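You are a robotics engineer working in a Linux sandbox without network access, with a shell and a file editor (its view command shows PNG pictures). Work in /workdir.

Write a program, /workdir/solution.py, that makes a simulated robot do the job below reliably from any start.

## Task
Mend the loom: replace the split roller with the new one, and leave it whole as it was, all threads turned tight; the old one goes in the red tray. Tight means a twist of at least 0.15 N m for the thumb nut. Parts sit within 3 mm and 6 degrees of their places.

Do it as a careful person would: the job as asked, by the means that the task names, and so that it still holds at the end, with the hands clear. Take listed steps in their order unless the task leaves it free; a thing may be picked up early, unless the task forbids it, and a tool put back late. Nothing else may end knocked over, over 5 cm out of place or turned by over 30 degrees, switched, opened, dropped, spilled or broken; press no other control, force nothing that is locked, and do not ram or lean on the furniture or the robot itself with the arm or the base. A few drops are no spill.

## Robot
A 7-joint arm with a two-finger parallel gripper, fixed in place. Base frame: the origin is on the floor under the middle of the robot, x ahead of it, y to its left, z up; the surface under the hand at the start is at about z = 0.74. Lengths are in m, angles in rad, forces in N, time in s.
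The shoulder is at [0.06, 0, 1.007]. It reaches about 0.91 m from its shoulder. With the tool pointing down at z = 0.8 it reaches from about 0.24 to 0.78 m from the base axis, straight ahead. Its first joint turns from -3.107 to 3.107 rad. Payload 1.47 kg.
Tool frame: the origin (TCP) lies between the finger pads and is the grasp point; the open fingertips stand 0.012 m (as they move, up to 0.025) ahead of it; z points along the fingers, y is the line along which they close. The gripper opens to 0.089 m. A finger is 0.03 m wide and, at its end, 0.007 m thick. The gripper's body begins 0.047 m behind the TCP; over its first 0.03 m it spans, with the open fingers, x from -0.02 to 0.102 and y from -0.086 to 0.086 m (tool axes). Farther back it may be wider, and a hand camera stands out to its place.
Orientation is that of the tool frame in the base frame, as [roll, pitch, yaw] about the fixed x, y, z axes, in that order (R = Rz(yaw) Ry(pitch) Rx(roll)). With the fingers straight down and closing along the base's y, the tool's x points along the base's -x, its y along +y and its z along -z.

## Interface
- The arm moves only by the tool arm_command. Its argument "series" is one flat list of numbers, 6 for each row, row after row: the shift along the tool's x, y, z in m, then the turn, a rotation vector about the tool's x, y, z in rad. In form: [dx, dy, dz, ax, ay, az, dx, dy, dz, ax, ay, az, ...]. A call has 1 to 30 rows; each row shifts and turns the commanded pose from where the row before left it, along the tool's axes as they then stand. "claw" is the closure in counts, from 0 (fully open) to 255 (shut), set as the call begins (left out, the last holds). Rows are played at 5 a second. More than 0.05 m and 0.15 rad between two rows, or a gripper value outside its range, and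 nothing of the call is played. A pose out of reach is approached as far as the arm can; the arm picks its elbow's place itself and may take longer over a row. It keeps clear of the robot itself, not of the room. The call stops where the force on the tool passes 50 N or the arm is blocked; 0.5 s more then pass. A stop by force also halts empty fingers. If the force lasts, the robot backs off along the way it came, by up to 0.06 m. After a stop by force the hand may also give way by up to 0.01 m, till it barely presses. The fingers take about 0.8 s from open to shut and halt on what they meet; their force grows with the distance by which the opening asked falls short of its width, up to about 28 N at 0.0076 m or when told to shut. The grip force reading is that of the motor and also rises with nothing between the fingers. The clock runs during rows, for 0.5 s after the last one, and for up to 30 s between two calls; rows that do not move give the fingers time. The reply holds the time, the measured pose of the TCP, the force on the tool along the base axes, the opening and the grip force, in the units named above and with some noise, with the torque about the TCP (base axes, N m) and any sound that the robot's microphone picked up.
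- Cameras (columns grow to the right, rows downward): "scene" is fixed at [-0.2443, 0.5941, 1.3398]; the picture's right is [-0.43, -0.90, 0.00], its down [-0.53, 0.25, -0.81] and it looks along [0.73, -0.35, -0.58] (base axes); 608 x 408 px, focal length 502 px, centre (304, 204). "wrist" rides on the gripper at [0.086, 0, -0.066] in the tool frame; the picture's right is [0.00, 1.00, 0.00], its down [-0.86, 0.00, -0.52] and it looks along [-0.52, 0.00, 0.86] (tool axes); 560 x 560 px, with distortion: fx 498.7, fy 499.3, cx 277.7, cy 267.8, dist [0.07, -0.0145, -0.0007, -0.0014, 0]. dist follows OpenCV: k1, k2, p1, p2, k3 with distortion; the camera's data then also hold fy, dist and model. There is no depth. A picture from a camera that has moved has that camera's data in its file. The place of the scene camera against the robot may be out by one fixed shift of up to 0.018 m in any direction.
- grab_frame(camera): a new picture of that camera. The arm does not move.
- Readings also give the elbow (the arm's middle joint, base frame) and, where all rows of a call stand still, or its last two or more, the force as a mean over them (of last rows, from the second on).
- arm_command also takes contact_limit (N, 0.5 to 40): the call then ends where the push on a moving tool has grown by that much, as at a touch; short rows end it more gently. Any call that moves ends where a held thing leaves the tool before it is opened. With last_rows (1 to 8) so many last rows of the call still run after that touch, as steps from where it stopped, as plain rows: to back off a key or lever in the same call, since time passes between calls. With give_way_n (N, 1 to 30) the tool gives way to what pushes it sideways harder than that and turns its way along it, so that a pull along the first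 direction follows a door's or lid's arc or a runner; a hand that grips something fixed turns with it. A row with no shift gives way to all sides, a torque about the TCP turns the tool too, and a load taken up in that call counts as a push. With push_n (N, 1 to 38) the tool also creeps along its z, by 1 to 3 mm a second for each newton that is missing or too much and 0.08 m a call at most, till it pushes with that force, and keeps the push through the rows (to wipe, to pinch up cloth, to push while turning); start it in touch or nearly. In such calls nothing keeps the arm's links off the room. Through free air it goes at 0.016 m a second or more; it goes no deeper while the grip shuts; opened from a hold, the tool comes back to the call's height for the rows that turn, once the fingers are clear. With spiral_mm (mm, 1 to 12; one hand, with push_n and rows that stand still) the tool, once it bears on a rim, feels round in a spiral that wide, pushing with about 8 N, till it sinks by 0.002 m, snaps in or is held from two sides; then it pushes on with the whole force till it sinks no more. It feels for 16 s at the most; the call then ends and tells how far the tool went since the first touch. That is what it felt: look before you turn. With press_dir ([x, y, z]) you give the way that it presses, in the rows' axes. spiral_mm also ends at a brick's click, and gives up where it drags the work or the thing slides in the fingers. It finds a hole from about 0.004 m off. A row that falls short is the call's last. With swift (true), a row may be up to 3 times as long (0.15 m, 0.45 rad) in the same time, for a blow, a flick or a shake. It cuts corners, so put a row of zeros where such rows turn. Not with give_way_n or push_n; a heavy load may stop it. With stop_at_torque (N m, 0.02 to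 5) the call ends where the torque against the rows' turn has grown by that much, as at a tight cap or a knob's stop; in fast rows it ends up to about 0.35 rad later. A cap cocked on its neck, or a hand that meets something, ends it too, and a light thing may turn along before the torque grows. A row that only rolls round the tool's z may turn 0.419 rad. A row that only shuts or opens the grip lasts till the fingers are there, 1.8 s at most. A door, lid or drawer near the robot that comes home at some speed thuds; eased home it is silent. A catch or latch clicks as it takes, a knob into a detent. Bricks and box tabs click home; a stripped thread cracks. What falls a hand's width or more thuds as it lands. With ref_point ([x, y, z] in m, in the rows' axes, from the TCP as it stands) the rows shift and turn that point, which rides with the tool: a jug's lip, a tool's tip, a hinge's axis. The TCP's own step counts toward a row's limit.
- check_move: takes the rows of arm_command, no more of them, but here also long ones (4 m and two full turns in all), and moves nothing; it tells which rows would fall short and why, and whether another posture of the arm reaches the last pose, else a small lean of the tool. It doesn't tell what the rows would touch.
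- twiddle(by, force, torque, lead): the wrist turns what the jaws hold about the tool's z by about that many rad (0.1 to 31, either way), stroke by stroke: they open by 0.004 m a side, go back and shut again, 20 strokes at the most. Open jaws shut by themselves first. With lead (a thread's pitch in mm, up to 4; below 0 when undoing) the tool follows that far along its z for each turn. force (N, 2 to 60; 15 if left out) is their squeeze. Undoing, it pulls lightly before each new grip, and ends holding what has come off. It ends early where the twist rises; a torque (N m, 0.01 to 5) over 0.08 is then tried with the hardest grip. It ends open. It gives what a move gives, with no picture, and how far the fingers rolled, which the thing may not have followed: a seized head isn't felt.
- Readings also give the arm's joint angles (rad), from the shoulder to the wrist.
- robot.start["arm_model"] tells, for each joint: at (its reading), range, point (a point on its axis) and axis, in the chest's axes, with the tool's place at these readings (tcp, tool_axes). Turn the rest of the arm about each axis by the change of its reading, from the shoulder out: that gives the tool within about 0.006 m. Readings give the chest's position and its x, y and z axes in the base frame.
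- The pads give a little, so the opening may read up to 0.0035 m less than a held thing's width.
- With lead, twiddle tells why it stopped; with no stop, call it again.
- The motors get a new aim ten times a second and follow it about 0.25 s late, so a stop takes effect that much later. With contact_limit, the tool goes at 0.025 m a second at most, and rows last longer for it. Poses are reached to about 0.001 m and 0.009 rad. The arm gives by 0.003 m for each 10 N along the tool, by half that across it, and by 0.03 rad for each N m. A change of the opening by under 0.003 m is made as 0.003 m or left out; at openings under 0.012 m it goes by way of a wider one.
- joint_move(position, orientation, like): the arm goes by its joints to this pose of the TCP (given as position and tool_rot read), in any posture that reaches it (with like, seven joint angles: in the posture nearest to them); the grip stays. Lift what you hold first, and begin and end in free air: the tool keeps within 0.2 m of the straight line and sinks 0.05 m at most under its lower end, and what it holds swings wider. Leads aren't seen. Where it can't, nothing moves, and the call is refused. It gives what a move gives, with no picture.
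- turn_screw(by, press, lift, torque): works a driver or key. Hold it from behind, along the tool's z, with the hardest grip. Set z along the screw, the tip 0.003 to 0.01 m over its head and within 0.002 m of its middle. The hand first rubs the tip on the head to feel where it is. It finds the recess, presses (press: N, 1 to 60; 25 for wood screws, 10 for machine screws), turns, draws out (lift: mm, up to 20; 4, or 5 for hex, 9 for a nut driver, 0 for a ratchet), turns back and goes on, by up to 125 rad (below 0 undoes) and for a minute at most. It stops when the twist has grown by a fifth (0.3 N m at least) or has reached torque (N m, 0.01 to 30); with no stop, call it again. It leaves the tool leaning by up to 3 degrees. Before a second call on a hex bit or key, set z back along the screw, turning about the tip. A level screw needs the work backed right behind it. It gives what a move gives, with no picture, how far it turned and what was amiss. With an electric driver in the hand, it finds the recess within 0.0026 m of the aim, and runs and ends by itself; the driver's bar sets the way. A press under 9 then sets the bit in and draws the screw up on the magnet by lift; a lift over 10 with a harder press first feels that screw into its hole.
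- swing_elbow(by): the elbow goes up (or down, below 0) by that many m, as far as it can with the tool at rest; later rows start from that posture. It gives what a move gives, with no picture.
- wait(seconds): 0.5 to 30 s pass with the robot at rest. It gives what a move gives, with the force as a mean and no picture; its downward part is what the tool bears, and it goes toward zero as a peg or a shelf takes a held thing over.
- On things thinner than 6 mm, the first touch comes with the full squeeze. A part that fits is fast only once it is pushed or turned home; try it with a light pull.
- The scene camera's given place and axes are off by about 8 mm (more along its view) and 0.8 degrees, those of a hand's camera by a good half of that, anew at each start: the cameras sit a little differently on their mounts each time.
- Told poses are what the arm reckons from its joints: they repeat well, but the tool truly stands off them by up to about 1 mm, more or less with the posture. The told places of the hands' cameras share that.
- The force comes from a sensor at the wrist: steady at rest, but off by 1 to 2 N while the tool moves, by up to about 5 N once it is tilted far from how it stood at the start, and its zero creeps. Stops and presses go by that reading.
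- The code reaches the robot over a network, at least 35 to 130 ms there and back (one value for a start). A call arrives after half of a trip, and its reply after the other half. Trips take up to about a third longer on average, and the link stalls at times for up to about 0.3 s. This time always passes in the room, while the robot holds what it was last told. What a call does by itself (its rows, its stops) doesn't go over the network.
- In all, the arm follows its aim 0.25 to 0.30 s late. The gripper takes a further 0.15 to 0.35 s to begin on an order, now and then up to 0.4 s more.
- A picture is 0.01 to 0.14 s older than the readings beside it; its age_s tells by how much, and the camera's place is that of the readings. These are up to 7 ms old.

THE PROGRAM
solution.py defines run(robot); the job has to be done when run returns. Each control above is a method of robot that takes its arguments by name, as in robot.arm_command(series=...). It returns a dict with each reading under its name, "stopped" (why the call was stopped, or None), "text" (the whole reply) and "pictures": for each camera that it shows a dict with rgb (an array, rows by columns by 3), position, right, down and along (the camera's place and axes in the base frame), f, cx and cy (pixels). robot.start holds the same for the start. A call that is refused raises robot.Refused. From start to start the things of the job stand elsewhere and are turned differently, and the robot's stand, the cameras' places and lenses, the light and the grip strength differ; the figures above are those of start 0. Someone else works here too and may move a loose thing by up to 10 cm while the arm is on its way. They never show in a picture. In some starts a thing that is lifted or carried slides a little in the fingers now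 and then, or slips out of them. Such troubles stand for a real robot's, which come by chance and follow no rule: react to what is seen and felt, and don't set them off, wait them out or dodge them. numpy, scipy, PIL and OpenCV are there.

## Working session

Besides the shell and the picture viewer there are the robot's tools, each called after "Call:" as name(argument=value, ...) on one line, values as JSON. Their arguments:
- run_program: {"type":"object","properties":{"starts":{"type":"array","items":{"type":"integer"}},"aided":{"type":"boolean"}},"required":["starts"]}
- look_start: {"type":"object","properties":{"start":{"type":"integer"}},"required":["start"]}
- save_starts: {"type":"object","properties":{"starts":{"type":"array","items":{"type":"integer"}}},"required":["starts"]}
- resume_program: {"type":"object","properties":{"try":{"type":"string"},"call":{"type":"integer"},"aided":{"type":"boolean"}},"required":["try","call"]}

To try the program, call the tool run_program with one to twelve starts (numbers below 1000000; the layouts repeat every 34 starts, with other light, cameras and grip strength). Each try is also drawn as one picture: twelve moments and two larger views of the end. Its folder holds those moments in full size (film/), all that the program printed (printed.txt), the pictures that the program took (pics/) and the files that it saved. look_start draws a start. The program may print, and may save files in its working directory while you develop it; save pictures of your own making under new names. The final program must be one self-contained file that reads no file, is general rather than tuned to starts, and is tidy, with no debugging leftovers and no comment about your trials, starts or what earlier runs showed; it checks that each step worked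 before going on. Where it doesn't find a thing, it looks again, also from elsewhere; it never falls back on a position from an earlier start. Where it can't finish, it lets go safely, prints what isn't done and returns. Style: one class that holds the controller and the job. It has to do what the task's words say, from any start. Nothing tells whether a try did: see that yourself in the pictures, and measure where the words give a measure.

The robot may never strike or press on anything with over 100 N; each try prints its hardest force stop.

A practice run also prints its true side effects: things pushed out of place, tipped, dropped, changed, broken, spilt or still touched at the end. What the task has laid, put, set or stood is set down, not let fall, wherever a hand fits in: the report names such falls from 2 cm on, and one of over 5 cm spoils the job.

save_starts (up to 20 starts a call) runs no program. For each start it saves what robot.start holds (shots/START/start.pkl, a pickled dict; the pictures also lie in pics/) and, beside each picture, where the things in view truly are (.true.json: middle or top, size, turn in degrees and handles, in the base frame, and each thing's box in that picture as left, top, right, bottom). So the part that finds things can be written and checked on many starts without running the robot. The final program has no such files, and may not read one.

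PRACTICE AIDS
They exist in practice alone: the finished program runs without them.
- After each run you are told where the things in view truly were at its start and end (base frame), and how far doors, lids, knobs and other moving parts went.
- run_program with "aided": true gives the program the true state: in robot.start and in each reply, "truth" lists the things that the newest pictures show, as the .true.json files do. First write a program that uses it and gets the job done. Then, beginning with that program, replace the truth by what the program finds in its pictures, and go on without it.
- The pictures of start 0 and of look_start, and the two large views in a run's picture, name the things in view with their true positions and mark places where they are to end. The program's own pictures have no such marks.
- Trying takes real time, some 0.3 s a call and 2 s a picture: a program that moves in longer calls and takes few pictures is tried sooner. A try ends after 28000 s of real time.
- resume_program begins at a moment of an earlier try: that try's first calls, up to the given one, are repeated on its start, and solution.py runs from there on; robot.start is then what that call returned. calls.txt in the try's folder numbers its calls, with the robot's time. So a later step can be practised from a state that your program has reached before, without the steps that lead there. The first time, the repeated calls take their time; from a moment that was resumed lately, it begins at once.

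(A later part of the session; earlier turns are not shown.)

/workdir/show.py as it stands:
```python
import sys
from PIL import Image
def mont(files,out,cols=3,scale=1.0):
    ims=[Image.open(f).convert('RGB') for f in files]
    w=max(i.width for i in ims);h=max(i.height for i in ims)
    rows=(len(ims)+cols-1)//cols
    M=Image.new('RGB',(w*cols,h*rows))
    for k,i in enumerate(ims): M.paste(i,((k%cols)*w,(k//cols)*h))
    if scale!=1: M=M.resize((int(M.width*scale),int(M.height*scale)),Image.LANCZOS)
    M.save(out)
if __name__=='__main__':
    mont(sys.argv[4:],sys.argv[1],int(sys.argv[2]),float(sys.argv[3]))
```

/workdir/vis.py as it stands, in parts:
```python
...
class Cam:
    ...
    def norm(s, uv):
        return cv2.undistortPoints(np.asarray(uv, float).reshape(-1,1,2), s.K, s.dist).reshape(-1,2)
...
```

Call:
resume_program(try="004_start0", call=26, aided=true)

```text
start 0: the program ran to its end; ended at 223 s after 23 calls; force stops 0; side effects: loom nut b1 is still touched; picture: runs/005_start0/film.png
truly, at the start (base frame, m): roller middle [0.364, 0.463, 0.793], turned 45.0 degrees; spring bar middle [0.383, 0.445, 0.823], turned -45.0 degrees; roller middle [0.212, 0.455, 0.766], turned -89.0 degrees; spring bar middle [0.515, 0.312, 0.823], turned -45.0 degrees; thumb nut middle [0.344, 0.406, 0.834], turned -45.0 degrees; thumb nut middle [0.421, 0.484, 0.834], turned -45.0 degrees; thumb nut middle [0.477, 0.273, 0.834], turned -45.0 degrees; thumb nut middle [0.554, 0.351, 0.834], turned -45.0 degrees; split roller middle [0.534, 0.294, 0.793], turned 45.0 degrees; scrap tray top [0.643, 0.177, 0.756], turned -45.0 degrees; loom frame middle [0.449, 0.378, 0.793], turned -45.0 degrees; green project board middle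 [0.438, 0.339, 0.748], turned -45.0 degrees; leaflet middle [0.695, 0.491, 0.873], turned -39.0 degrees; red tray middle [0.643, 0.177, 0.763], turned -45.0 degrees
truly, at the end (base frame, m): roller middle [0.363, 0.465, 0.793], turned 44.0 degrees; spring bar middle [0.381, 0.446, 0.823], turned -46.0 degrees; roller middle [0.212, 0.455, 0.766], turned -89.0 degrees; spring bar middle [0.511, 0.311, 0.823], turned -46.0 degrees; thumb nut middle [0.341, 0.408, 0.834], turned -46.0 degrees; thumb nut middle [0.421, 0.484, 0.834], turned -46.0 degrees; thumb nut middle [0.472, 0.273, 0.842], turned 54.0 degrees; thumb nut middle [0.551, 0.349, 0.834], turned -46.0 degrees; split roller middle [0.53, 0.292, 0.793], turned 44.0 degrees; green project board middle [0.438, 0.339, 0.748], turned -45.0 degrees; loom frame middle [0.446, 0.378, 0.793], turned -46.0 degrees; red tray middle [0.643, 0.177, 0.763], turned -45.0 degrees; leaflet middle [0.695, 0.491, 0.873], turned -39.0 degrees
0.0] w 0.0256 g 27.9 q [-0.19, 0.295, 0.812, 2.087, -0.281, 0.864, -2.176] stop None
    ['mean force: [0.9, 0.01, 0.18]']
[([0.473, 0.272, 0.84], -20.0, 0)]
turn t 215.4 p [0.4743, 0.2718, 0.8657] rot [-3.14, 0.002, -2.726] F [0.6, 0.1, 0.1] T [0.0, 0.09, 0.0] w 0.0256 g 28.0 q [-0.274, 0.33, 0.906, 2.08, -0.339, 0.881, -2.733] stop None
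    ['mean force: [0.76, 0.13, 0.12]']
[([0.474, 0.271, 0.84], 15.0, 0)]
turn t 217.1 p [0.4739, 0.2718, 0.8658] rot [-3.142, -0.002, -2.124] F [0.5, 0.0, 0.1] T [0.0, 0.08, -0.01] w 0.0252 g 27.8 q [-0.588, 0.651, 1.321, 2.04, -0.742, 1.058, -3.061] stop None
    ['mean force: [0.93, -0.4, 0.65]']
[([0.473, 0.272, 0.84], 46.0, 1)]
turn t 218.9 p [0.4728, 0.2717, 0.8661] rot [3.14, -0.005, -1.799] F [-0.5, -1.5, -0.6] T [-0.08, 0.12, 0.0] w 0.024 g 27.7 q [-0.515, 1.742, 1.951, 1.97, -1.583, 1.99, -3.063] stop None
    ['out of reach, approached as far as the arm can: row 2 (row 2: joint 7 at its end (1 is at the shoulder); short by 0.001 m and 0.279 rad)']
[([0.472, 0.273, 0.842], 54.0, 5)]
turn t 220.0 p [0.4728, 0.2718, 0.8662] rot [3.14, -0.003, -1.799] F [-0.4, -2.1, -0.7] T [-0.07, 0.15, 0.0] w 0.024 g 28.1 q [-0.515, 1.74, 1.951, 1.97, -1.583, 1.99, -3.063] stop None
    ['out of reach, approached as far as the arm can: row 1 (row 1: joint 7 at its end (1 is at the shoulder); short by 0.0 m and 0.297 rad)']
[([0.472, 0.273, 0.842], 54.0, 5)]
turn t 220.8 p [0.4728, 0.2718, 0.8662] rot [3.14, -0.003, -1.799] F [-0.6, -2.0, -0.7] T [-0.09, 0.12, 0.0] w 0.024 g 27.3 q [-0.515, 1.74, 1.951, 1.97, -1.583, 1.99, -3.063] stop None
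    ['out of reach, approached as far as the arm can: row 1 (row 1: joint 7 at its end (1 is at the shoulder); short by 0.0 m and 0.297 rad)']
[([0.472, 0.273, 0.842], 54.0, 5)]
turn t 221.7 p [0.4728, 0.2718, 0.8662] rot [3.14, -0.003, -1.799] F [-0.3, -2.1, -0.8] T [-0.07, 0.15, 0.0] w 0.024 g 28.0 q [-0.515, 1.74, 1.951, 1.97, -1.583, 1.988, -3.063] stop None
    ['out of reach, approached as far as the arm can: row 1 (row 1: joint 7 at its end (1 is at the shoulder); short by 0.0 m and 0.297 rad)']
[([0.472, 0.273, 0.842], 54.0, 5)]
turn t 222.6 p [0.4728, 0.2718, 0.8662] rot [3.14, -0.003, -1.799] F [-0.5, -2.3, -0.7] T [-0.05, 0.11, 0.0] w 0.024 g 28.4 q [-0.515, 1.74, 1.951, 1.97, -1.583, 1.988, -3.063] stop None
    ['out of reach, approached as far as the arm can: row 1 (row 1: joint 7 at its end (1 is at the shoulder); short by 0.0 m and 0.297 rad)']
[([0.472, 0.273, 0.842], 54.0, 5)]
```

```bash
cd /workdir; cut -c1-230 $(ls -d runs/* | tail -1)/printed.txt | sed 's/ q \[[^]]*\]//' | head -24
```

```text
move t 205.2 p [0.4741, 0.2717, 0.8654] rot [-3.142, 0.0, 2.36] F [0.6, 0.3, 0.2] T [-0.04, 0.11, -0.01] w 0.0392 g 0.1 stop None
grip t 206.6 p [0.4746, 0.2723, 0.8657] rot [3.14, 0.0, 2.358] F [2.2, 1.8, 0.4] T [0.04, 0.03, 0.0] w 0.0256 g 27.6 stop None
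    ['mean force: [1.62, 1.13, 0.31]']
pull t 208.0 p [0.4746, 0.2723, 0.8657] rot [3.141, 0.0, 2.358] F [1.1, 0.6, -2.3] T [0.04, 0.02, 0.0] w 0.0256 g 27.8 stop None
    ['mean force: [1.71, 1.13, -2.0]']
pull t 209.3 p [0.4742, 0.2722, 0.8658] rot [3.141, 0.0, 2.358] F [0.9, 0.7, -5.6] T [0.0, 0.05, -0.03] w 0.0256 g 27.8 stop None
    ['mean force: [1.1, 0.67, -5.04]']
pull t 210.7 p [0.474, 0.2723, 0.8667] rot [-3.138, -0.001, 2.36] F [0.2, 1.2, -6.5] T [-0.08, 0.16, 0.0] w 0.0256 g 28.3 stop None
    ['mean force: [0.33, 1.04, -6.36]']
[([0.473, 0.272, 0.841], -54.0, 0)]
back t 212.2 p [0.4744, 0.2721, 0.8657] rot [3.138, 0.0, 2.358] F [1.4, -0.7, 0.2] T [0.01, 0.03, 0.02] w 0.0256 g 27.8 stop None
    ['mean force: [0.72, -0.56, 0.29]']
turn t 213.8 p [0.474, 0.272, 0.8657] rot [3.138, 0.004, 2.96] F [0.8, 0.2, 0.1] T [-0.02, 0.07, 0.0] w 0.0256 g 27.9 stop None
    ['mean force: [0.9, 0.01, 0.18]']
[([0.473, 0.272, 0.84], -20.0, 0)]
turn t 215.4 p [0.4743, 0.2718, 0.8657] rot [-3.14, 0.002, -2.726] F [0.6, 0.1, 0.1] T [0.0, 0.09, 0.0] w 0.0256 g 28.0 stop None
    ['mean force: [0.76, 0.13, 0.12]']
[([0.474, 0.271, 0.84], 15.0, 0)]
turn t 217.1 p [0.4739, 0.2718, 0.8658] rot [-3.142, -0.002, -2.124] F [0.5, 0.0, 0.1] T [0.0, 0.08, -0.01] w 0.0252 g 27.8 stop None
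    ['mean force: [0.93, -0.4, 0.65]']
[([0.473, 0.272, 0.84], 46.0, 1)]
turn t 218.9 p [0.4728, 0.2717, 0.8661] rot [3.14, -0.005, -1.799] F [-0.5, -1.5, -0.6] T [-0.08, 0.12, 0.0] w 0.024 g 27.7 stop None
    ['out of reach, approached as far as the arm can: row 2 (row 2: joint 7 at its end (1 is at the shoulder); short by 0.001 m and 0.279 rad)']
[([0.472, 0.273, 0.842], 54.0, 5)]
```

```bash
cd /workdir; cat > base.py <<'E'
import numpy as np, cv2, pickle, time
from scipy.spatial.transform import Rotation as Rot
np.set_printoptions(suppress=True, precision=2, linewidth=200)
def down(yaw, tilt=0.0):
    R = Rot.from_euler('xyz', [np.pi, 0, yaw]).as_matrix()
    return R @ Rot.from_rotvec([0, tilt, 0]).as_matrix()
Z = np.array([0,0,1.])
SKIP=('time_s','position','tool_rot','wrist_force','ft_torque','grip_width','grasp_force','joint angles','elbow','chest position','chest axes',"joints allow a turn about the tool's z of",'mean force')
class Base:
    def __init__(s, robot):
        s.robot = robot
        s.r = robot.start
        s.sync()
    @property
    def mp(s): return np.array(s.r['position'], float)
    @property
    def mR(s): return Rot.from_euler('xyz', s.r['tool_rot']).as_matrix()
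    def sync(s):
        s.p = s.mp; s.R = s.mR
    def log(s, tag):
        r = s.r
        e = Rot.from_matrix(s.mR @ s.R.T).as_rotvec()
        extra=[l[:150] for l in r['text'].split('\n') if not l.split(':')[0] in SKIP]
        print(tag, 't', r['time_s'], 'p', np.round(s.mp*1000,1), 'e', (s.mp-s.p)*1000, np.round(e*1000), 'F', r.get('mean force',r['wrist_force']), 'T', r['ft_torque'], 'w', r['grip_width'], 'g', r['grasp_force'], 'q37', r['joint angles'][2], r['joint angles'][6], extra or '')
    def rows(s, p, R, step=0.04, astep=0.14):
        d = np.asarray(p) - s.p
        rv = Rot.from_matrix(s.R.T @ R).as_rotvec()
        n = max(1, int(np.ceil(max(np.linalg.norm(d) / step, np.linalg.norm(rv) / astep))))
        out = []; Rc = s.R.copy()
        for i in range(n):
            out.append(list(Rc.T @ d / n) + list(rv / n))
            Rc = Rc @ Rot.from_rotvec(rv / n).as_matrix()
        return out
    def play(s, rows, tag=None, **kw):
        for i in range(0, len(rows), 30):
            s.r = s.robot.arm_command(series=[float(x) for r in rows[i:i+30] for x in r], **kw)
            for r in rows[i:i+30]:
                s.p = s.p + s.R @ np.array(r[:3]); s.R = s.R @ Rot.from_rotvec(r[3:]).as_matrix()
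            if s.r['stopped']: s.sync(); break
        if tag: s.log(tag)
    def move(s, p, R=None, step=0.04, tag='move', still=0, **kw):
        R = s.R if R is None else R
        s.play(s.rows(p, R, step)+[[0]*6]*still, tag, **kw)
    def exact(s, p, R, n=3, tag='exact'):
        for i in range(n):
            dp = p - s.mp; dR = R @ s.mR.T
            if np.linalg.norm(dp) < 0.00025 and Rot.from_matrix(dR).magnitude() < 0.003: break
            s.move(s.p + dp, dR @ s.R, tag=None, still=1)
            if tag: print('  ', tag, (s.mp-p)*1000, Rot.from_matrix(s.mR @ R.T).as_rotvec()*1000)
    def claw(s, w, tag='claw', n=1):
        s.play([[0]*6]*n, tag, claw=int(round(255*(1-w/0.0889))))
    def snap(s, name=None, cam='wrist'):
        r = s.robot.grab_frame(camera=cam)
        if name:
            pickle.dump(r, open(name + '.pkl', 'wb'))
            cv2.imwrite(name + '.png', r['pictures'][cam]['rgb'][..., ::-1])
        return r
    def truth(s, name, near, r=None):
        r = r or s.snap()
        T = [t for t in r['truth'] if t['name']==name]
        t = min(T, key=lambda t: np.linalg.norm(np.array(t['centre'])[:2]-near[:2]))
        return t
E
cat > ex4.py <<'E'
def run(robot):
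    t0=time.time()
    b = Base(robot)
    c = np.array([0.449, 0.3783, 0]); a = np.radians(-45)
    U = np.array([np.cos(a), np.sin(a), 0]); V = np.array([-np.sin(a), np.cos(a), 0])
    W = lambda u, v, z: c + u*U + v*V + z*Z
    R = down(np.radians(45-90))
    b.move(W(0.094,-0.055,1.0), down(np.radians(90)), claw=140)
    P=W(0.094,-0.055,0.88)
    b.move(P, R)
    b.play([[0]*6]*2,'still'); b.play([[0]*6]*2,'still')
    b.exact(P,R); b.log('x')
    P=W(0.094,-0.055,0.8585)
    b.move(P, R, step=0.01); b.exact(P,R)
    for k in range(14):
        b.claw(0,'shut')
        if k>=11:
            b.play([[0,0,-0.001,0,0,0]]+[[0]*6]*3,'pull')
            b.play([[0,0,0.001,0,0,0]])
        n=8 if k else 12
        b.play([[0,0,-0.0005/n,0,0,-np.pi/n]]*n+[[0]*6]*2,'turn')
        if k%3==0 or k>=11:
            t=b.truth('thumb nut',P); print('     nut',t['centre'],t['yaw'],t['tilt'], 'real',time.time()-t0)
        if k==13: break
        b.play([[0]*6]+[[0,0,0,0,0,np.pi/8]]*8,'back',claw=155)
    for i in range(3):
        b.play([[0,0,-0.001,0,0,0]]+[[0]*6]*3,'pull')
    b.snap('a')
    b.move(b.p+0.01*Z, step=0.002, contact_limit=4, tag='lift')
    t=b.truth('thumb nut',P,b.snap('b')); print('     nut',t['centre'],t['yaw'],t['tilt'])
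E
cat base.py ex4.py > solution.py
```

```text
(no output)
```

Call:
run_program(starts=[0], aided=true)

```text
start 0: the program ran to its end; ended at 123 s after 71 calls; force stops 0; side effects: loom nut b1 is still touched; picture: runs/006_start0/film.png
truly, at the start (base frame, m): roller middle [0.364, 0.463, 0.793], turned 45.0 degrees; spring bar middle [0.383, 0.445, 0.823], turned -45.0 degrees; roller middle [0.212, 0.455, 0.766], turned -89.0 degrees; spring bar middle [0.515, 0.312, 0.823], turned -45.0 degrees; thumb nut middle [0.344, 0.406, 0.834], turned -45.0 degrees; thumb nut middle [0.421, 0.484, 0.834], turned -45.0 degrees; thumb nut middle [0.477, 0.273, 0.834], turned -45.0 degrees; thumb nut middle [0.554, 0.351, 0.834], turned -45.0 degrees; split roller middle [0.534, 0.294, 0.793], turned 45.0 degrees; scrap tray top [0.643, 0.177, 0.756], turned -45.0 degrees; loom frame middle [0.449, 0.378, 0.793], turned -45.0 degrees; green project board middle [0.438, 0.339, 0.748], turned -45.0 degrees; leaflet middle [0.695, 0.491, 0.873], turned -39.0 degrees; red tray middle [0.643, 0.177, 0.763], turned -45.0 degrees
truly, at the end (base frame, m): roller middle [0.364, 0.463, 0.793], turned 45.0 degrees; spring bar middle [0.383, 0.444, 0.823], turned -45.0 degrees; roller middle [0.212, 0.455, 0.766], turned -89.0 degrees; spring bar middle [0.515, 0.311, 0.823], turned -45.0 degrees; thumb nut middle [0.344, 0.406, 0.834], turned -45.0 degrees; thumb nut middle [0.422, 0.483, 0.834], turned -45.0 degrees; thumb nut middle [0.476, 0.273, 0.854], turned -43.0 degrees; thumb nut middle [0.554, 0.35, 0.834], turned -45.0 degrees; split roller middle [0.533, 0.293, 0.793], turned 45.0 degrees; green project board middle [0.438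, 0.339, 0.748], turned -45.0 degrees; loom frame middle [0.449, 0.378, 0.793], turned -45.0 degrees; red tray middle [0.643, 0.177, 0.763], turned -45.0 degrees; leaflet middle [0.695, 0.491, 0.873], turned -39.0 degrees
5  1.5 ] [ 1. -1.  1.] F [0.7, 0.0, -0.7] T [0.0, 0.11, 0.01] w 0.0348 g 0.0 q37 -0.157 1.337 
shut t 92.7 p [476.9 272.  867.1] e [ 0.32 -0.65  2.7 ] [ 1. -1. -1.] F [-0.21, -0.44, 0.18] T [-0.03, 0.07, -0.01] w 0.026 g 27.5 q37 -0.157 1.337 
pull t 94.8 p [476.9 272.1 867.1] e [ 0.33 -0.55  1.7 ] [ 0. -0. -1.] F [0.59, -0.24, -0.39] T [0.0, 0.05, 0.0] w 0.026 g 28.1 q37 -0.157 1.337 
turn t 98.2 p [476.6 273.2 868.8] e [0.02 0.55 3.9 ] [2. 4. 4.] F [-2.08, 0.17, -0.34] T [0.01, 0.09, -0.01] w 0.026 g 27.4 q37 0.195 -1.74 
     nut [0.477, 0.272, 0.841] -44.0 0 real 88.24485492706299
back t 102.0 p [477.1 272.9 867.4] e [0.52 0.25 2.5 ] [-5.  1.  1.] F [0.2, 0.2, 0.0] T [-0.03, 0.02, 0.0] w 0.0348 g 0.0 q37 -0.145 1.344 
shut t 103.2 p [477.  272.9 867.5] e [0.42 0.25 2.6 ] [-5.  1.  1.] F [0.14, 0.14, 0.04] T [-0.03, 0.03, 0.0] w 0.026 g 27.8 q37 -0.145 1.344 
pull t 104.6 p [476.9 272.7 868.2] e [0.33 0.05 2.3 ] [-3. -1.  1.] F [0.27, 0.14, -0.02] T [-0.01, 0.04, 0.0] w 0.026 g 27.5 q37 -0.145 1.344 
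turn t 107.9 p [476.8 272.5 868.1] e [ 0.23 -0.15  2.7 ] [ 3.  3. -1.] F [0.44, 0.0, -0.35] T [0.0, 0.05, 0.0] w 0.026 g 27.7 q37 0.131 -1.749 
     nut [0.476, 0.272, 0.841] 137.0 0 real 97.5174126625061
back t 110.8 p [476.4 272.7 868.2] e [-0.17  0.05  2.8 ] [-3.  3. -4.] F [0.3, -0.1, -0.1] T [0.01, 0.04, 0.0] w 0.0348 g 0.0 q37 -0.14 1.347 
shut t 112.2 p [476.3 272.8 868.2] e [-0.27  0.15  2.8 ] [-3.  3. -0.] F [0.31, -0.09, -0.06] T [-0.01, 0.06, 0.0] w 0.026 g 28.0 q37 -0.14 1.346 
pull t 113.6 p [476.4 272.7 869.2] e [-0.17  0.05  2.8 ] [-3.  3. -0.] F [0.37, -0.07, -0.17] T [0.01, 0.04, 0.0] w 0.026 g 27.9 q37 -0.14 1.346 
turn t 116.9 p [476.6 272.6 868.3] e [ 0.03 -0.05  2.4 ] [ 0. -0.  2.] F [0.62, -0.11, 0.06] T [0.01, 0.03, -0.01] w 0.026 g 27.7 q37 0.143 -1.745 
     nut [0.476, 0.273, 0.84] -43.0 0 real 106.25026750564575
pull t 118.4 p [476.5 272.5 870. ] e [-0.07 -0.15  3.1 ] [ 1. -1.  1.] F [0.34, -0.05, -0.42] T [-0.01, 0.06, 0.0] w 0.026 g 27.7 q37 0.145 -1.745 
pull t 119.8 p [476.8 272.6 870.9] e [ 0.24 -0.04  3.  ] [ 0. -0.  1.] F [0.47, 0.02, -0.58] T [-0.04, 0.06, -0.01] w 0.026 g 27.4 q37 0.145 -1.745 
pull t 121.1 p [476.5 272.6 871.7] e [-0.06 -0.04  2.8 ] [ 0. -0.  1.] F [0.43, -0.01, -0.57] T [0.0, 0.05, -0.01] w 0.026 g 27.9 q37 0.145 -1.745 
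lift t 123.0 p [476.5 272.7 882.6] e [-0.06  0.06  3.7 ] [ 2. -2.  1.] F [0.3, -0.1, -0.6] T [0.02, 0.05, -0.01] w 0.026 g 28.8 q37 0.147 -1.749 
     nut [0.476, 0.273, 0.854] -43.0 0
```

```bash
cd /workdir; cut -c1-200 $(ls -d runs/* | tail -1)/printed.txt | head -70
```

```text
move t 3.0 p [ 476.6  272.7 1000.1] e [ 0.02 -0.24  0.1 ] [-4.  2.  0.] F [0.1, 0.0, 0.3] T [-0.01, 0.01, 0.0] w 0.04 g 0.0 q37 -0.049 -0.993 
move t 7.0 p [476.9 272.3 879.3] e [ 0.32 -0.64 -0.7 ] [-3.  3. -1.] F [0.2, -0.2, 0.0] T [0.03, 0.04, 0.0] w 0.04 g 0.1 q37 -0.141 1.339 
still t 7.9 p [476.8 272.5 879.4] e [ 0.22 -0.44 -0.6 ] [-3.  3.  3.] F [0.2, -0.27, 0.08] T [0.05, 0.06, 0.0] w 0.04 g 0.0 q37 -0.14 1.337 
still t 8.9 p [476.8 272.5 879.4] e [ 0.22 -0.44 -0.6 ] [-3.  3.  3.] F [0.17, -0.25, 0.09] T [0.03, 0.03, 0.0] w 0.04 g 0.1 q37 -0.14 1.337 
   exact [-0.08  0.36  0.6 ] [ 2.54  0.28 -3.6 ]
   exact [-0.28  0.66 -0.7 ] [ 2.54  0.29 -1.6 ]
   exact [-0.08 -0.84  0.4 ] [ 2.54  0.29 -1.6 ]
x t 11.9 p [476.5 272.1 880.4] e [-0.21 -0.26 -0.3 ] [ 5.  3. -3.] F [0.0, -0.3, -0.1] T [0.04, 0.0, 0.0] w 0.04 g 0.1 q37 -0.141 1.339 
move t 13.0 p [476.5 272.7 858.1] e [-0.08 -0.24 -0.4 ] [ 2.  1. -2.] F [0.2, -0.2, -0.2] T [0.03, 0.03, 0.0] w 0.04 g 0.0 q37 -0.136 1.335 
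   exact [ 0.22 -0.24 -0.1 ] [ 2.54  0.29 -1.6 ]
   exact [-0.18  0.76  0.1 ] [-6.8   3.93  7.39]
   exact [ 0.62 -0.04  0.1 ] [ 1.83 -0.42 -1.6 ]
shut t 17.4 p [477.2 273.  858.7] e [ 0.59  0.34 -0.2 ] [-1.  5.  3.] F [0.07, -0.05, 0.11] T [0.02, 0.0, 0.0] w 0.026 g 27.7 q37 -0.136 1.333 
turn t 20.7 p [476.4 273.2 859.3] e [-0.21  0.54 -0.1 ] [2. 1. 4.] F [0.34, 0.18, 0.35] T [0.04, -0.04, 0.02] w 0.026 g 28.2 q37 0.175 -1.737 
     nut [0.476, 0.273, 0.834] 135.0 0 real 13.541575193405151
back t 23.6 p [475.9 272.5 858.8] e [-0.71 -0.16 -0.6 ] [-1.  4. -2.] F [0.1, -0.4, -0.3] T [0.05, 0.03, 0.0] w 0.0348 g 0.1 q37 -0.192 1.33 
shut t 24.8 p [476.3 272.7 859.1] e [-0.31  0.04 -0.3 ] [ 0.  3. -1.] F [0.5, 0.27, 0.15] T [0.03, 0.02, -0.02] w 0.026 g 28.1 q37 -0.192 1.328 
turn t 27.4 p [476.3 272.7 859.6] e [-0.3   0.04 -0.3 ] [0. 3. 3.] F [-1.93, 0.27, 0.7] T [0.03, 0.03, 0.02] w 0.026 g 27.8 q37 0.188 -1.735 
back t 30.3 p [476.5 272.6 859.4] e [-0.1  -0.06 -0.5 ] [ 2.  1. -2.] F [0.1, 0.0, 0.1] T [0.01, 0.02, 0.0] w 0.0348 g 0.0 q37 -0.178 1.332 
shut t 31.9 p [476.4 272.4 859.5] e [-0.2  -0.26 -0.4 ] [ 0.  3. -2.] F [-0.21, -0.29, 0.18] T [-0.02, 0.02, 0.0] w 0.026 g 27.8 q37 -0.178 1.332 
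turn t 34.5 p [476.2 272.7 860. ] e [-0.4   0.04 -0.4 ] [2. 1. 4.] F [-1.93, 0.07, 0.57] T [0.06, 0.04, 0.01] w 0.026 g 28.6 q37 0.199 -1.733 
back t 37.3 p [477.  272.5 860.2] e [ 0.4  -0.16 -0.2 ] [-1.  1. -6.] F [0.2, -0.2, -0.3] T [0.02, 0.04, 0.0] w 0.0348 g 0.1 q37 -0.171 1.339 
shut t 38.7 p [476.6 272.7 860.1] e [-0.    0.04 -0.3 ] [-3.  3.  4.] F [-0.24, -0.29, 0.16] T [-0.02, 0.03, 0.0] w 0.026 g 27.8 q37 -0.169 1.33 
turn t 41.2 p [476.3 273.1 860.5] e [-0.3   0.44 -0.4 ] [-1.  4.  6.] F [-1.72, 0.19, 0.58] T [0.08, -0.01, 0.02] w 0.026 g 27.7 q37 0.138 -1.747 
     nut [0.476, 0.272, 0.836] -44.0 0 real 34.52005338668823
back t 44.1 p [476.2 272.6 861.2] e [-0.4  -0.06  0.3 ] [2. 1. 1.] F [0.1, 0.2, 0.2] T [-0.01, 0.02, 0.0] w 0.0348 g 0.1 q37 -0.154 1.333 
shut t 45.3 p [476.2 272.6 861.2] e [-0.4  -0.06  0.3 ] [2. 1. 3.] F [0.35, -0.02, 0.1] T [0.0, 0.06, -0.01] w 0.026 g 28.1 q37 -0.152 1.333 
turn t 47.9 p [476.3 272.5 861.7] e [-0.3  -0.16  0.3 ] [2. 1. 4.] F [0.53, -0.26, 0.15] T [0.01, 0.05, -0.01] w 0.026 g 28.2 q37 0.145 -1.747 
back t 50.7 p [476.9 272.6 862. ] e [ 0.3  -0.06  0.6 ] [-1.  1. -1.] F [0.3, 0.1, -0.1] T [-0.01, 0.05, 0.0] w 0.0348 g 0.0 q37 -0.145 1.339 
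shut t 52.0 p [476.7 272.5 861.8] e [ 0.1  -0.16  0.4 ] [-3.  3. -1.] F [0.12, -0.03, -0.01] T [-0.02, 0.07, 0.0] w 0.026 g 28.1 q37 -0.145 1.34 
turn t 54.6 p [476.3 273.1 862.5] e [-0.29  0.44  0.6 ] [-3.  6.  4.] F [-2.16, 0.25, 0.69] T [0.04, 0.06, -0.01] w 0.026 g 27.9 q37 0.161 -1.74 
back t 57.4 p [477.1 272.3 862.8] e [ 0.51 -0.36  0.9 ] [ 4.  2. -5.] F [0.7, -0.1, 0.1] T [0.01, 0.09, 0.0] w 0.0348 g 0.0 q37 -0.131 1.344 
shut t 58.8 p [476.9 272.2 863.1] e [ 0.31 -0.46  1.2 ] [3. 3. 5.] F [0.15, -0.19, 0.12] T [-0.02, 0.06, -0.01] w 0.026 g 27.9 q37 -0.129 1.333 
turn t 61.4 p [476.1 273.1 863.6] e [-0.49  0.44  1.2 ] [1. 6. 2.] F [-1.95, 0.15, 0.83] T [0.01, 0.11, 0.02] w 0.026 g 28.1 q37 0.173 -1.74 
     nut [0.476, 0.272, 0.837] 136.0 0 real 53.37624430656433
back t 64.4 p [476.3 272.4 863.1] e [-0.29 -0.26  0.7 ] [2. 1. 1.] F [0.3, 0.0, 0.0] T [0.01, 0.05, 0.0] w 0.0348 g 0.0 q37 -0.187 1.328 
shut t 65.8 p [476.3 272.5 863.1] e [-0.29 -0.16  0.7 ] [ 2.  1. -1.] F [0.33, 0.2, 0.03] T [-0.01, 0.03, 0.01] w 0.026 g 27.9 q37 -0.187 1.328 
turn t 68.4 p [476.3 272.6 863.5] e [-0.29 -0.05  0.6 ] [ 2.  4. -1.] F [0.2, -0.4, 0.14] T [-0.01, 0.05, 0.02] w 0.026 g 28.3 q37 0.18 -1.735 
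back t 71.2 p [476.5 273.  864.2] e [-0.09  0.35  1.3 ] [ 0.  1. -4.] F [0.1, 0.1, 0.1] T [-0.01, 0.01, -0.01] w 0.0348 g 0.1 q37 -0.18 1.335 
shut t 72.6 p [476.4 272.9 864.2] e [-0.19  0.25  1.3 ] [-1.  1. -1.] F [-0.12, -0.02, 0.1] T [-0.04, -0.02, 0.0] w 0.026 g 27.8 q37 -0.178 1.333 
turn t 75.2 p [476.6 272.8 864.7] e [0.01 0.15 1.3 ] [-2.  5.  6.] F [0.25, -0.08, 0.11] T [-0.01, 0.06, 0.01] w 0.026 g 28.1 q37 0.187 -1.738 
back t 78.1 p [476.7 272.1 864.7] e [ 0.11 -0.55  1.3 ] [ 3.  3. -1.] F [-0.2, 0.2, -0.3] T [-0.04, -0.03, 0.0] w 0.0348 g 0.1 q37 -0.171 1.33 
shut t 79.5 p [476.6 272.3 864.9] e [ 0.01 -0.35  1.5 ] [4. 1. 1.] F [0.32, 0.24, -0.01] T [0.01, 0.02, 0.0] w 0.026 g 27.7 q37 -0.171 1.33 
turn t 82.1 p [476.4 273.  865.2] e [-0.18  0.35  1.3 ] [-1.  1.  6.] F [0.23, -0.01, 0.01] T [-0.06, 0.02, 0.02] w 0.026 g 27.8 q37 0.19 -1.738 
     nut [0.476, 0.272, 0.839] -43.0 0 real 71.73610424995422
back t 85.0 p [476.6 272.5 865.3] e [ 0.02 -0.15  1.4 ] [ 0.  3. -2.] F [0.3, 0.1, -0.3] T [-0.01, 0.05, 0.01] w 0.0348 g 0.1 q37 -0.166 1.335 
shut t 86.1 p [476.7 272.6 865.6] e [ 0.12 -0.05  1.7 ] [0. 3. 1.] F [0.31, 0.23, -0.16] T [-0.04, 0.03, 0.0] w 0.026 g 27.6 q37 -0.166 1.333 
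turn t 88.7 p [476.  273.  866.2] e [-0.58  0.35  1.8 ] [-1.  4. -3.] F [0.04, 0.39, 0.03] T [-0.01, 0.08, 0.02] w 0.026 g 27.9 q37 0.194 -1.73 
back t 91.5 p [475.8 273.3 865.9] e [-0.78  0.65  1.5 ] [ 1. -1.  1.] F [0.7, 0.0, -0.7] T [0.0, 0.11, 0.01] w 0.0348 g 0.0 q37 -0.157 1.337 
shut t 92.7 p [476.9 272.  867.1] e [ 0.32 -0.65  2.7 ] [ 1. -1. -1.] F [-0.21, -0.44, 0.18] T [-0.03, 0.07, -0.01] w 0.026 g 27.5 q37 -0.157 1.337 
pull t 94.8 p [476.9 272.1 867.1] e [ 0.33 -0.55  1.7 ] [ 0. -0. -1.] F [0.59, -0.24, -0.39] T [0.0, 0.05, 0.0] w 0.026 g 28.1 q37 -0.157 1.337 
turn t 98.2 p [476.6 273.2 868.8] e [0.02 0.55 3.9 ] [2. 4. 4.] F [-2.08, 0.17, -0.34] T [0.01, 0.09, -0.01] w 0.026 g 27.4 q37 0.195 -1.74 
     nut [0.477, 0.272, 0.841] -44.0 0 real 88.24485492706299
back t 102.0 p [477.1 272.9 867.4] e [0.52 0.25 2.5 ] [-5.  1.  1.] F [0.2, 0.2, 0.0] T [-0.03, 0.02, 0.0] w 0.0348 g 0.0 q37 -0.145 1.344 
shut t 103.2 p [477.  272.9 867.5] e [0.42 0.25 2.6 ] [-5.  1.  1.] F [0.14, 0.14, 0.04] T [-0.03, 0.03, 0.0] w 0.026 g 27.8 q37 -0.145 1.344 
pull t 104.6 p [476.9 272.7 868.2] e [0.33 0.05 2.3 ] [-3. -1.  1.] F [0.27, 0.14, -0.02] T [-0.01, 0.04, 0.0] w 0.026 g 27.5 q37 -0.145 1.344 
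turn t 107.9 p [476.8 272.5 868.1] e [ 0.23 -0.15  2.7 ] [ 3.  3. -1.] F [0.44, 0.0, -0.35] T [0.0, 0.05, 0.0] w 0.026 g 27.7 q37 0.131 -1.749 
     nut [0.476, 0.272, 0.841] 137.0 0 real 97.5174126625061
back t 110.8 p [476.4 272.7 868.2] e [-0.17  0.05  2.8 ] [-3.  3. -4.] F [0.3, -0.1, -0.1] T [0.01, 0.04, 0.0] w 0.0348 g 0.0 q37 -0.14 1.347 
shut t 112.2 p [476.3 272.8 868.2] e [-0.27  0.15  2.8 ] [-3.  3. -0.] F [0.31, -0.09, -0.06] T [-0.01, 0.06, 0.0] w 0.026 g 28.0 q37 -0.14 1.346 
pull t 113.6 p [476.4 272.7 869.2] e [-0.17  0.05  2.8 ] [-3.  3. -0.] F [0.37, -0.07, -0.17] T [0.01, 0.04, 0.0] w 0.026 g 27.9 q37 -0.14 1.346 
turn t 116.9 p [476.6 272.6 868.3] e [ 0.03 -0.05  2.4 ] [ 0. -0.  2.] F [0.62, -0.11, 0.06] T [0.01, 0.03, -0.01] w 0.026 g 27.7 q37 0.143 -1.745 
     nut [0.476, 0.273, 0.84] -43.0 0 real 106.25026750564575
pull t 118.4 p [476.5 272.5 870. ] e [-0.07 -0.15  3.1 ] [ 1. -1.  1.] F [0.34, -0.05, -0.42] T [-0.01, 0.06, 0.0] w 0.026 g 27.7 q37 0.145 -1.745 
pull t 119.8 p [476.8 272.6 870.9] e [ 0.24 -0.04  3.  ] [ 0. -0.  1.] F [0.47, 0.02, -0.58] T [-0.04, 0.06, -0.01] w 0.026 g 27.4 q37 0.145 -1.745 
pull t 121.1 p [476.5 272.6 871.7] e [-0.06 -0.04  2.8 ] [ 0. -0.  1.] F [0.43, -0.01, -0.57] T [0.0, 0.05, -0.01] w 0.026 g 27.9 q37 0.145 -1.745 
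lift t 123.0 p [476.5 272.7 882.6] e [-0.06  0.06  3.7 ] [ 2. -2.  1.] F [0.3, -0.1, -0.6] T [0.02, 0.05, -0.01] w 0.026 g 28.8 q37 0.147 -1.749 
     nut [0.476, 0.273, 0.854] -43.0 0
```

```bash
cd /workdir; python3 - <<'E'
s=open('base.py').read()
s=s.replace("""            if np.linalg.norm(dp) < 0.00025 and Rot.from_matrix(dR).magnitude() < 0.003: break
            s.move(s.p + dp, dR @ s.R, tag=None, still=1)
            if tag: print('  ', tag, (s.mp-p)*1000, Rot.from_matrix(s.mR @ R.T).as_rotvec()*1000)""","""            if np.linalg.norm(dp) < 0.0005 and Rot.from_matrix(dR).magnitude() < 0.006: break
            g = 1.0 if np.linalg.norm(dp)>0.0015 else 0.5
            s.move(s.p + g*dp, Rot.from_rotvec(g*Rot.from_matrix(dR).as_rotvec()).as_matrix() @ s.R, tag=None)
        if tag: print('  ', tag, i, (s.mp-p)*1000, Rot.from_matrix(s.mR @ R.T).as_rotvec()*1000)""").replace("def exact(s, p, R, n=3","def exact(s, p, R, n=6")
s+='''
    def look(s, P, yaw, h, name, tilt=0.545):
        R = down(yaw, tilt)
        s.move(P + h*Z - R @ np.array([0.086,0,-0.066]), R, tag=None, still=1)
        return s.snap(name)
'''
open('base.py','w').write(s)
E
cat > ex5.py <<'E'
def run(robot):
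    b = Base(robot)
    c = np.array([0.4488, 0.3779, 0]); a = np.radians(-45)
    U = np.array([np.cos(a), np.sin(a), 0]); V = np.array([-np.sin(a), np.cos(a), 0])
    W = lambda u, v, z: c + u*U + v*V + z*Z
    RU = down(np.radians(-45)); RV = down(np.radians(45))
    def put(P, R, w, name):
        b.move(np.r_[P[:2], b.p[2]], R, tag=None); b.move(P+0.006*Z, R, tag=None)
        b.move(P-0.004*Z, R, step=0.001, contact_limit=3, tag='put')
        b.snap(name+'_held')
        b.claw(w, n=2); b.snap(name+'_free'); b.move(b.p+0.01*Z,step=0.005,tag=None); b.move(np.r_[b.p[:2],0.9], tag=None)
    def take(P, R, w, name):
        b.move(np.r_[P[:2], max(b.p[2],0.9)], R, tag=None, claw=int(255*(1-w/0.0889))); b.move(P+0.03*Z, R, tag=None); b.exact(P+0.03*Z,R)
        b.move(P, R, step=0.005, contact_limit=5, tag='take'); b.snap(name+'_pre'); b.claw(0); b.snap(name+'_grip')
    b.move(b.p+0.02*Z)
    put(W(0.0,-0.135,0.7845), RU, 0.04, 'nut1')
    P=W(0.094,0.055,0.8585)
    take(P, RU, 0.04, 'nut2')
    for k in range(14):
        if k: b.claw(0,None)
        n=8
        b.play([[0,0,-0.0005/n,0,0,-np.pi/n]]*n,'turn' if k>10 else None)
        if k==13: break
        b.play([[0]*6]+[[0,0,0.5*(b.mp[2]-P[2]-0.0005*(k+1))/8,0,0,np.pi/8]]*8,None,claw=155)
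    b.move(b.p+0.01*Z, step=0.002, contact_limit=4, tag='lift'); b.move(np.r_[b.p[:2],0.9]); b.snap('nut2_up')
    put(W(0.05,-0.135,0.7845), RU, 0.04, 'nut2')
    b.claw(0.0889,None)
    b.look(W(0.094,0,0.826), np.radians(45), 0.2, 'nonuts')
    take(W(0.094,0,0.8405), RV, 0.03, 'bar')
    b.move(b.p+0.026*Z, step=0.002, contact_limit=6, tag='lift'); b.snap('bar_up'); b.move(np.r_[b.p[:2],0.9])
    put(W(0.15,-0.135,0.7785), RU, 0.03, 'bar')
    b.claw(0.0889,None)
    b.look(W(0.094,0,0.814), np.radians(45), 0.2, 'nobar')
    b.look(W(0.094,-0.135,0.76), np.radians(-45), 0.28, 'parked')
    take(W(0.12,0,0.809), RV, 0.045, 'old')
    b.move(b.p+0.03*Z, step=0.002, contact_limit=6, tag='lift'); b.snap('old_up'); b.move(np.r_[b.p[:2],0.9])
    put(W(0.28,-0.005,0.786), RV, 0.04, 'old')
    b.claw(0.0889,None)
    b.look(W(0.094,0,0.814), np.radians(45), 0.2, 'empty')
    b.look(W(0.094,0,0.814), np.radians(-45), 0.2, 'empty2')
    P=np.array([0.212,0.455,0.782])
    b.look(P, np.radians(91), 0.28, 'new')
    take(P, down(np.radians(91)), 0.05, 'new')
    b.move(np.r_[b.p[:2],0.9]); b.snap('new_up')
    P=W(0.12,0,0.809)
    b.move(P+0.09*Z, RV); b.move(P+0.04*Z); b.exact(P+0.04*Z, RV); b.snap('new_over')
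E
cat base.py ex5.py > solution.py
```

```text
(no output)
```

Call:
resume_program(try="006_start0", call=71, aided=true)

```text
start 0: the program ran to its end; ended at 339 s after 145 calls; force stops 0; side effects: loom roller b is still touched; picture: runs/007_start0/film.png
truly, at the start (base frame, m): roller middle [0.364, 0.463, 0.793], turned 45.0 degrees; spring bar middle [0.383, 0.445, 0.823], turned -45.0 degrees; roller middle [0.212, 0.455, 0.766], turned -89.0 degrees; spring bar middle [0.515, 0.312, 0.823], turned -45.0 degrees; thumb nut middle [0.344, 0.406, 0.834], turned -45.0 degrees; thumb nut middle [0.421, 0.484, 0.834], turned -45.0 degrees; thumb nut middle [0.477, 0.273, 0.834], turned -45.0 degrees; thumb nut middle [0.554, 0.351, 0.834], turned -45.0 degrees; split roller middle [0.534, 0.294, 0.793], turned 45.0 degrees; scrap tray top [0.643, 0.177, 0.756], turned -45.0 degrees; loom frame middle [0.449, 0.378, 0.793], turned -45.0 degrees; green project board middle [0.438, 0.339, 0.748], turned -45.0 degrees; leaflet middle [0.695, 0.491, 0.873], turned -39.0 degrees; red tray middle [0.643, 0.177, 0.763], turned -45.0 degrees
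truly, at the end (base frame, m): roller middle [0.364, 0.463, 0.793], turned 45.0 degrees; spring bar middle [0.383, 0.444, 0.823], turned -45.0 degrees; roller middle [0.534, 0.294, 0.834], turned -135.0 degrees; spring bar middle [0.459, 0.175, 0.761], turned -135.0 degrees; thumb nut middle [0.344, 0.405, 0.834], turned -45.0 degrees; thumb nut middle [0.422, 0.483, 0.834], turned -45.0 degrees; thumb nut middle [0.353, 0.281, 0.76], turned 138.0 degrees; thumb nut middle [0.388, 0.246, 0.76], turned 138.0 degrees; split roller middle [0.642, 0.176, 0.77], turned 44.0 degrees; scrap tray top [0.643, 0.177, 0.756], turned -45.0 degrees; loom frame middle [0.449, 0.377, 0.793], turned -45.0 degrees; green project board middle [0.438, 0.339, 0.748], turned -45.0 degrees; red tray middle [0.643, 0.177, 0.763], turned -45.0 degrees; leaflet middle [0.695, 0.491, 0.873], turned -39.0 degrees
8, 0.0, -0.5] T [0.0, 0.12, -0.01] w 0.0159 g 27.1 q37 0.284 -0.096 
move t 266.1 p [516.1 310.8 906.2] e [ 0.83 -0.63  6.2 ] [-1.  3. -5.] F [0.7, 0.5, -0.7] T [-0.08, 0.11, 0.0] w 0.0159 g 27.9 q37 0.293 -0.106 
put t 272.7 p [459.7 175.7 784.9] e [0. 0. 0.] [0. 0. 0.] F [0.6, 0.3, 0.7] T [-0.08, 0.08, -0.01] w 0.0159 g 28.1 q37 0.113 1.236 ["stopped in row 9: the force on the tool changed by as much as was asked; the commanded pose now lies on the row's line, as far along as the tool got"]
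claw t 274.2 p [459.8 175.7 785. ] e [0.1 0.  0.1] [0. 0. 0.] F [0.8, 0.14, 0.16] T [0.01, 0.11, 0.0] w 0.03 g 0.0 q37 0.113 1.236 
   exact 5 [-0.25 -0.15  0.3 ] [ 1.   -1.83  1.6 ]
take t 298.3 p [533.7 292.8 808.7] e [ 0.05 -0.25 -0.3 ] [ 1. -2.  2.] F [0.8, 0.3, 0.0] T [-0.04, 0.12, 0.0] w 0.0456 g 0.0 q37 0.503 -0.003 
claw t 300.5 p [533.7 292.6 808.8] e [ 0.05 -0.45 -0.2 ] [ 0. -3.  2.] F [0.81, 0.03, 0.07] T [-0.08, 0.11, 0.0] w 0.0276 g 28.1 q37 0.503 -0.003 
lift t 304.4 p [533.4 293.2 838.4] e [-0.25  0.15 -0.6 ] [ 1. -2.  2.] F [0.5, 0.2, -0.4] T [-0.03, 0.08, -0.01] w 0.0276 g 27.3 q37 0.525 -0.026 
move t 305.4 p [532.9 292.7 899.7] e [-0.75 -0.35 -0.3 ] [ 1. -2.  2.] F [0.6, 0.4, -0.8] T [-0.06, 0.1, -0.01] w 0.0276 g 27.9 q37 0.557 -0.07 
put t 310.7 p [643.7 175.8 785.8] e [0. 0. 0.] [0. 0. 0.] F [0.2, 0.2, 0.6] T [-0.02, 0.06, 0.0] w 0.0276 g 28.0 q37 0.428 -0.272 ["stopped in row 9: the force on the tool changed by as much as was asked; the commanded pose now lies on the row's line, as far along as the tool got"]
claw t 312.4 p [642.7 176.3 785.9] e [-1.   0.5  0.1] [0. 0. 0.] F [0.49, 0.26, 0.13] T [-0.04, 0.07, 0.0] w 0.0404 g 0.0 q37 0.428 -0.271 
   exact 2 [ 0.3 -0.3 -0.2] [-0.01  0.59  3.75]
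take t 332.2 p [210.6 452.8 780.8] e [-1.4 -2.2 -1.2] [-0.  2.  4.] F [0.4, 0.4, 0.1] T [-0.05, 0.06, 0.0] w 0.0504 g 0.1 q37 0.136 -0.286 
claw t 333.7 p [210.6 452.8 781.1] e [-1.4 -2.2 -0.9] [1. 1. 4.] F [0.55, 0.24, 0.3] T [-0.01, 0.07, 0.0] w 0.0276 g 27.8 q37 0.136 -0.286 
move t 335.1 p [210.5 453.5 899. ] e [-1.5 -1.5 -1. ] [-0.  1.  4.] F [0.5, 0.4, -0.3] T [-0.06, 0.07, 0.0] w 0.0276 g 28.3 q37 0.175 -0.325 
move t 337.8 p [533.3 294.2 898.3] e [-0.35  1.15 -0.7 ] [ 3. -0.  7.] F [0.5, 1.0, -0.4] T [-0.13, 0.08, -0.01] w 0.0276 g 28.0 q37 -0.195 -0.293 
move t 338.8 p [533.3 293.1 849. ] e [-0.35  0.05 -0.  ] [ 2. -2.  5.] F [0.7, 0.1, 0.2] T [0.0, 0.09, -0.01] w 0.0276 g 27.6 q37 -0.182 -0.302 
   exact 0 [-0.35  0.05 -0.  ] [ 1.84 -2.41  4.6 ]
```

```bash
cd /workdir; cut -c1-170 $(ls -d runs/* | tail -1)/printed.txt | head -30; cd $(ls -d runs/* | tail -1); python3 ../../show.py ../../view/a.png 4 0.85 nut1_held.png nut2_up.png nonuts.png bar_up.png bar_held.png nobar.png parked.png old_up.png old_free.png empty.png new.png new_over.png
```

```text
move t 123.9 p [476.1 272.9 901.5] e [-0.4  0.2 -0.9] [ 1.  1. -0.] F [0.3, 0.1, -0.5] T [-0.01, 0.05, 0.0] w 0.026 g 28.2 q37 0.15 -1.751 
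put t 131.9 p [353.6 282.5 787.9] e [0. 0. 0.] [0. 0. 0.] F [0.6, 0.0, 0.3] T [-0.01, 0.11, 0.0] w 0.026 g 28.0 q37 0.243 1.599 ["stopped in row 5: the force on the tool 
claw t 133.4 p [353.6 282.5 787.9] e [0. 0. 0.] [0. 0. 0.] F [0.54, 0.02, 0.09] T [0.01, 0.09, 0.0] w 0.04 g 0.1 q37 0.243 1.599 
   exact 5 [-0.66 -0.52 -0.7 ] [2.54 0.29 1.4 ]
take t 145.1 p [554.5 349.5 857.5] e [ 0.34 -0.82 -1.  ] [2. 1. 1.] F [0.6, 0.0, 0.2] T [0.01, 0.09, -0.01] w 0.04 g 0.0 q37 0.175 1.466 
claw t 146.3 p [554.9 349.7 857.8] e [ 0.74 -0.62 -0.7 ] [ 3.  0. -9.] F [1.04, 0.38, 0.23] T [0.03, 0.09, -0.01] w 0.026 g 27.5 q37 0.173 1.475 
turn t 218.4 p [555.1 349.1 866.6] e [ 0.94 -1.22  4.95] [ 2.  4. -2.] F [0.9, 0.2, -0.3] T [-0.02, 0.13, -0.01] w 0.026 g 27.5 q37 0.71 -1.459 
turn t 224.7 p [554.5 349.4 865.8] e [ 0.34 -0.92  4.7 ] [-4.  1. -3.] F [0.8, 0.3, 0.0] T [-0.06, 0.07, 0.0] w 0.026 g 27.7 q37 0.716 -1.447 
turn t 231.2 p [554.9 349.5 866.4] e [ 0.74 -0.82  5.2 ] [ 2.  4. -2.] F [0.6, 0.1, 0.4] T [-0.01, 0.1, -0.01] w 0.026 g 28.6 q37 0.726 -1.45 
lift t 233.0 p [554.8 349.  876.9] e [ 0.64 -1.32  5.7 ] [ 1.  2. -5.] F [0.8, 0.0, -0.1] T [-0.01, 0.12, -0.01] w 0.026 g 28.0 q37 0.733 -1.454 
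move t 233.8 p [554.3 349.  904.6] e [ 0.14 -1.32  4.6 ] [ 1.  3. -5.] F [1.1, 0.1, -0.5] T [0.0, 0.16, -0.01] w 0.026 g 28.4 q37 0.747 -1.471 
put t 243.0 p [388.7 246.6 786.4] e [ 0.   -0.49  5.9 ] [-3. -0. -7.] F [0.8, -0.1, -0.3] T [0.02, 0.12, 0.0] w 0.026 g 27.7 q37 0.499 1.555 
claw t 244.5 p [388.7 246.6 786.5] e [ 0.   -0.49  6.  ] [-3. -0. -7.] F [0.76, -0.04, 0.21] T [-0.01, 0.12, 0.0] w 0.04 g 0.1 q37 0.499 1.555 
   exact 5 [-0.97  0.17  0.4 ] [ 1.7  -1.13 -3.4 ]
take t 260.5 p [516.4 310.6 846.7] e [ 1.13 -0.83  6.2 ] [ 2. -1. -3.] F [0.7, -0.1, 0.0] T [0.01, 0.1, 0.0] w 0.03 g 0.2 q37 0.278 -0.086 
claw t 261.8 p [516.4 310.6 846.9] e [ 1.13 -0.83  6.4 ] [ 2. -1. -3.] F [0.78, -0.12, 0.2] T [0.06, 0.11, -0.01] w 0.0159 g 27.7 q37 0.278 -0.086 
lift t 265.3 p [516.3 310.6 873.1] e [ 1.03 -0.83  6.6 ] [ 2. -1. -3.] F [0.8, 0.0, -0.5] T [0.0, 0.12, -0.01] w 0.0159 g 27.1 q37 0.284 -0.096 
move t 266.1 p [516.1 310.8 906.2] e [ 0.83 -0.63  6.2 ] [-1.  3. -5.] F [0.7, 0.5, -0.7] T [-0.08, 0.11, 0.0] w 0.0159 g 27.9 q37 0.293 -0.106 
put t 272.7 p [459.7 175.7 784.9] e [0. 0. 0.] [0. 0. 0.] F [0.6, 0.3, 0.7] T [-0.08, 0.08, -0.01] w 0.0159 g 28.1 q37 0.113 1.236 ["stopped in row 9: the force on the to
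claw t 274.2 p [459.8 175.7 785. ] e [0.1 0.  0.1] [0. 0. 0.] F [0.8, 0.14, 0.16] T [0.01, 0.11, 0.0] w 0.03 g 0.0 q37 0.113 1.236 
   exact 5 [-0.25 -0.15  0.3 ] [ 1.   -1.83  1.6 ]
take t 298.3 p [533.7 292.8 808.7] e [ 0.05 -0.25 -0.3 ] [ 1. -2.  2.] F [0.8, 0.3, 0.0] T [-0.04, 0.12, 0.0] w 0.0456 g 0.0 q37 0.503 -0.003 
claw t 300.5 p [533.7 292.6 808.8] e [ 0.05 -0.45 -0.2 ] [ 0. -3.  2.] F [0.81, 0.03, 0.07] T [-0.08, 0.11, 0.0] w 0.0276 g 28.1 q37 0.503 -0.003 
lift t 304.4 p [533.4 293.2 838.4] e [-0.25  0.15 -0.6 ] [ 1. -2.  2.] F [0.5, 0.2, -0.4] T [-0.03, 0.08, -0.01] w 0.0276 g 27.3 q37 0.525 -0.026 
move t 305.4 p [532.9 292.7 899.7] e [-0.75 -0.35 -0.3 ] [ 1. -2.  2.] F [0.6, 0.4, -0.8] T [-0.06, 0.1, -0.01] w 0.0276 g 27.9 q37 0.557 -0.07 
put t 310.7 p [643.7 175.8 785.8] e [0. 0. 0.] [0. 0. 0.] F [0.2, 0.2, 0.6] T [-0.02, 0.06, 0.0] w 0.0276 g 28.0 q37 0.428 -0.272 ["stopped in row 9: the force on the too
claw t 312.4 p [642.7 176.3 785.9] e [-1.   0.5  0.1] [0. 0. 0.] F [0.49, 0.26, 0.13] T [-0.04, 0.07, 0.0] w 0.0404 g 0.0 q37 0.428 -0.271 
   exact 2 [ 0.3 -0.3 -0.2] [-0.01  0.59  3.75]
take t 332.2 p [210.6 452.8 780.8] e [-1.4 -2.2 -1.2] [-0.  2.  4.] F [0.4, 0.4, 0.1] T [-0.05, 0.06, 0.0] w 0.0504 g 0.1 q37 0.136 -0.286 
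claw t 333.7 p [210.6 452.8 781.1] e [-1.4 -2.2 -0.9] [1. 1. 4.] F [0.55, 0.24, 0.3] T [-0.01, 0.07, 0.0] w 0.0276 g 27.8 q37 0.136 -0.286 
```

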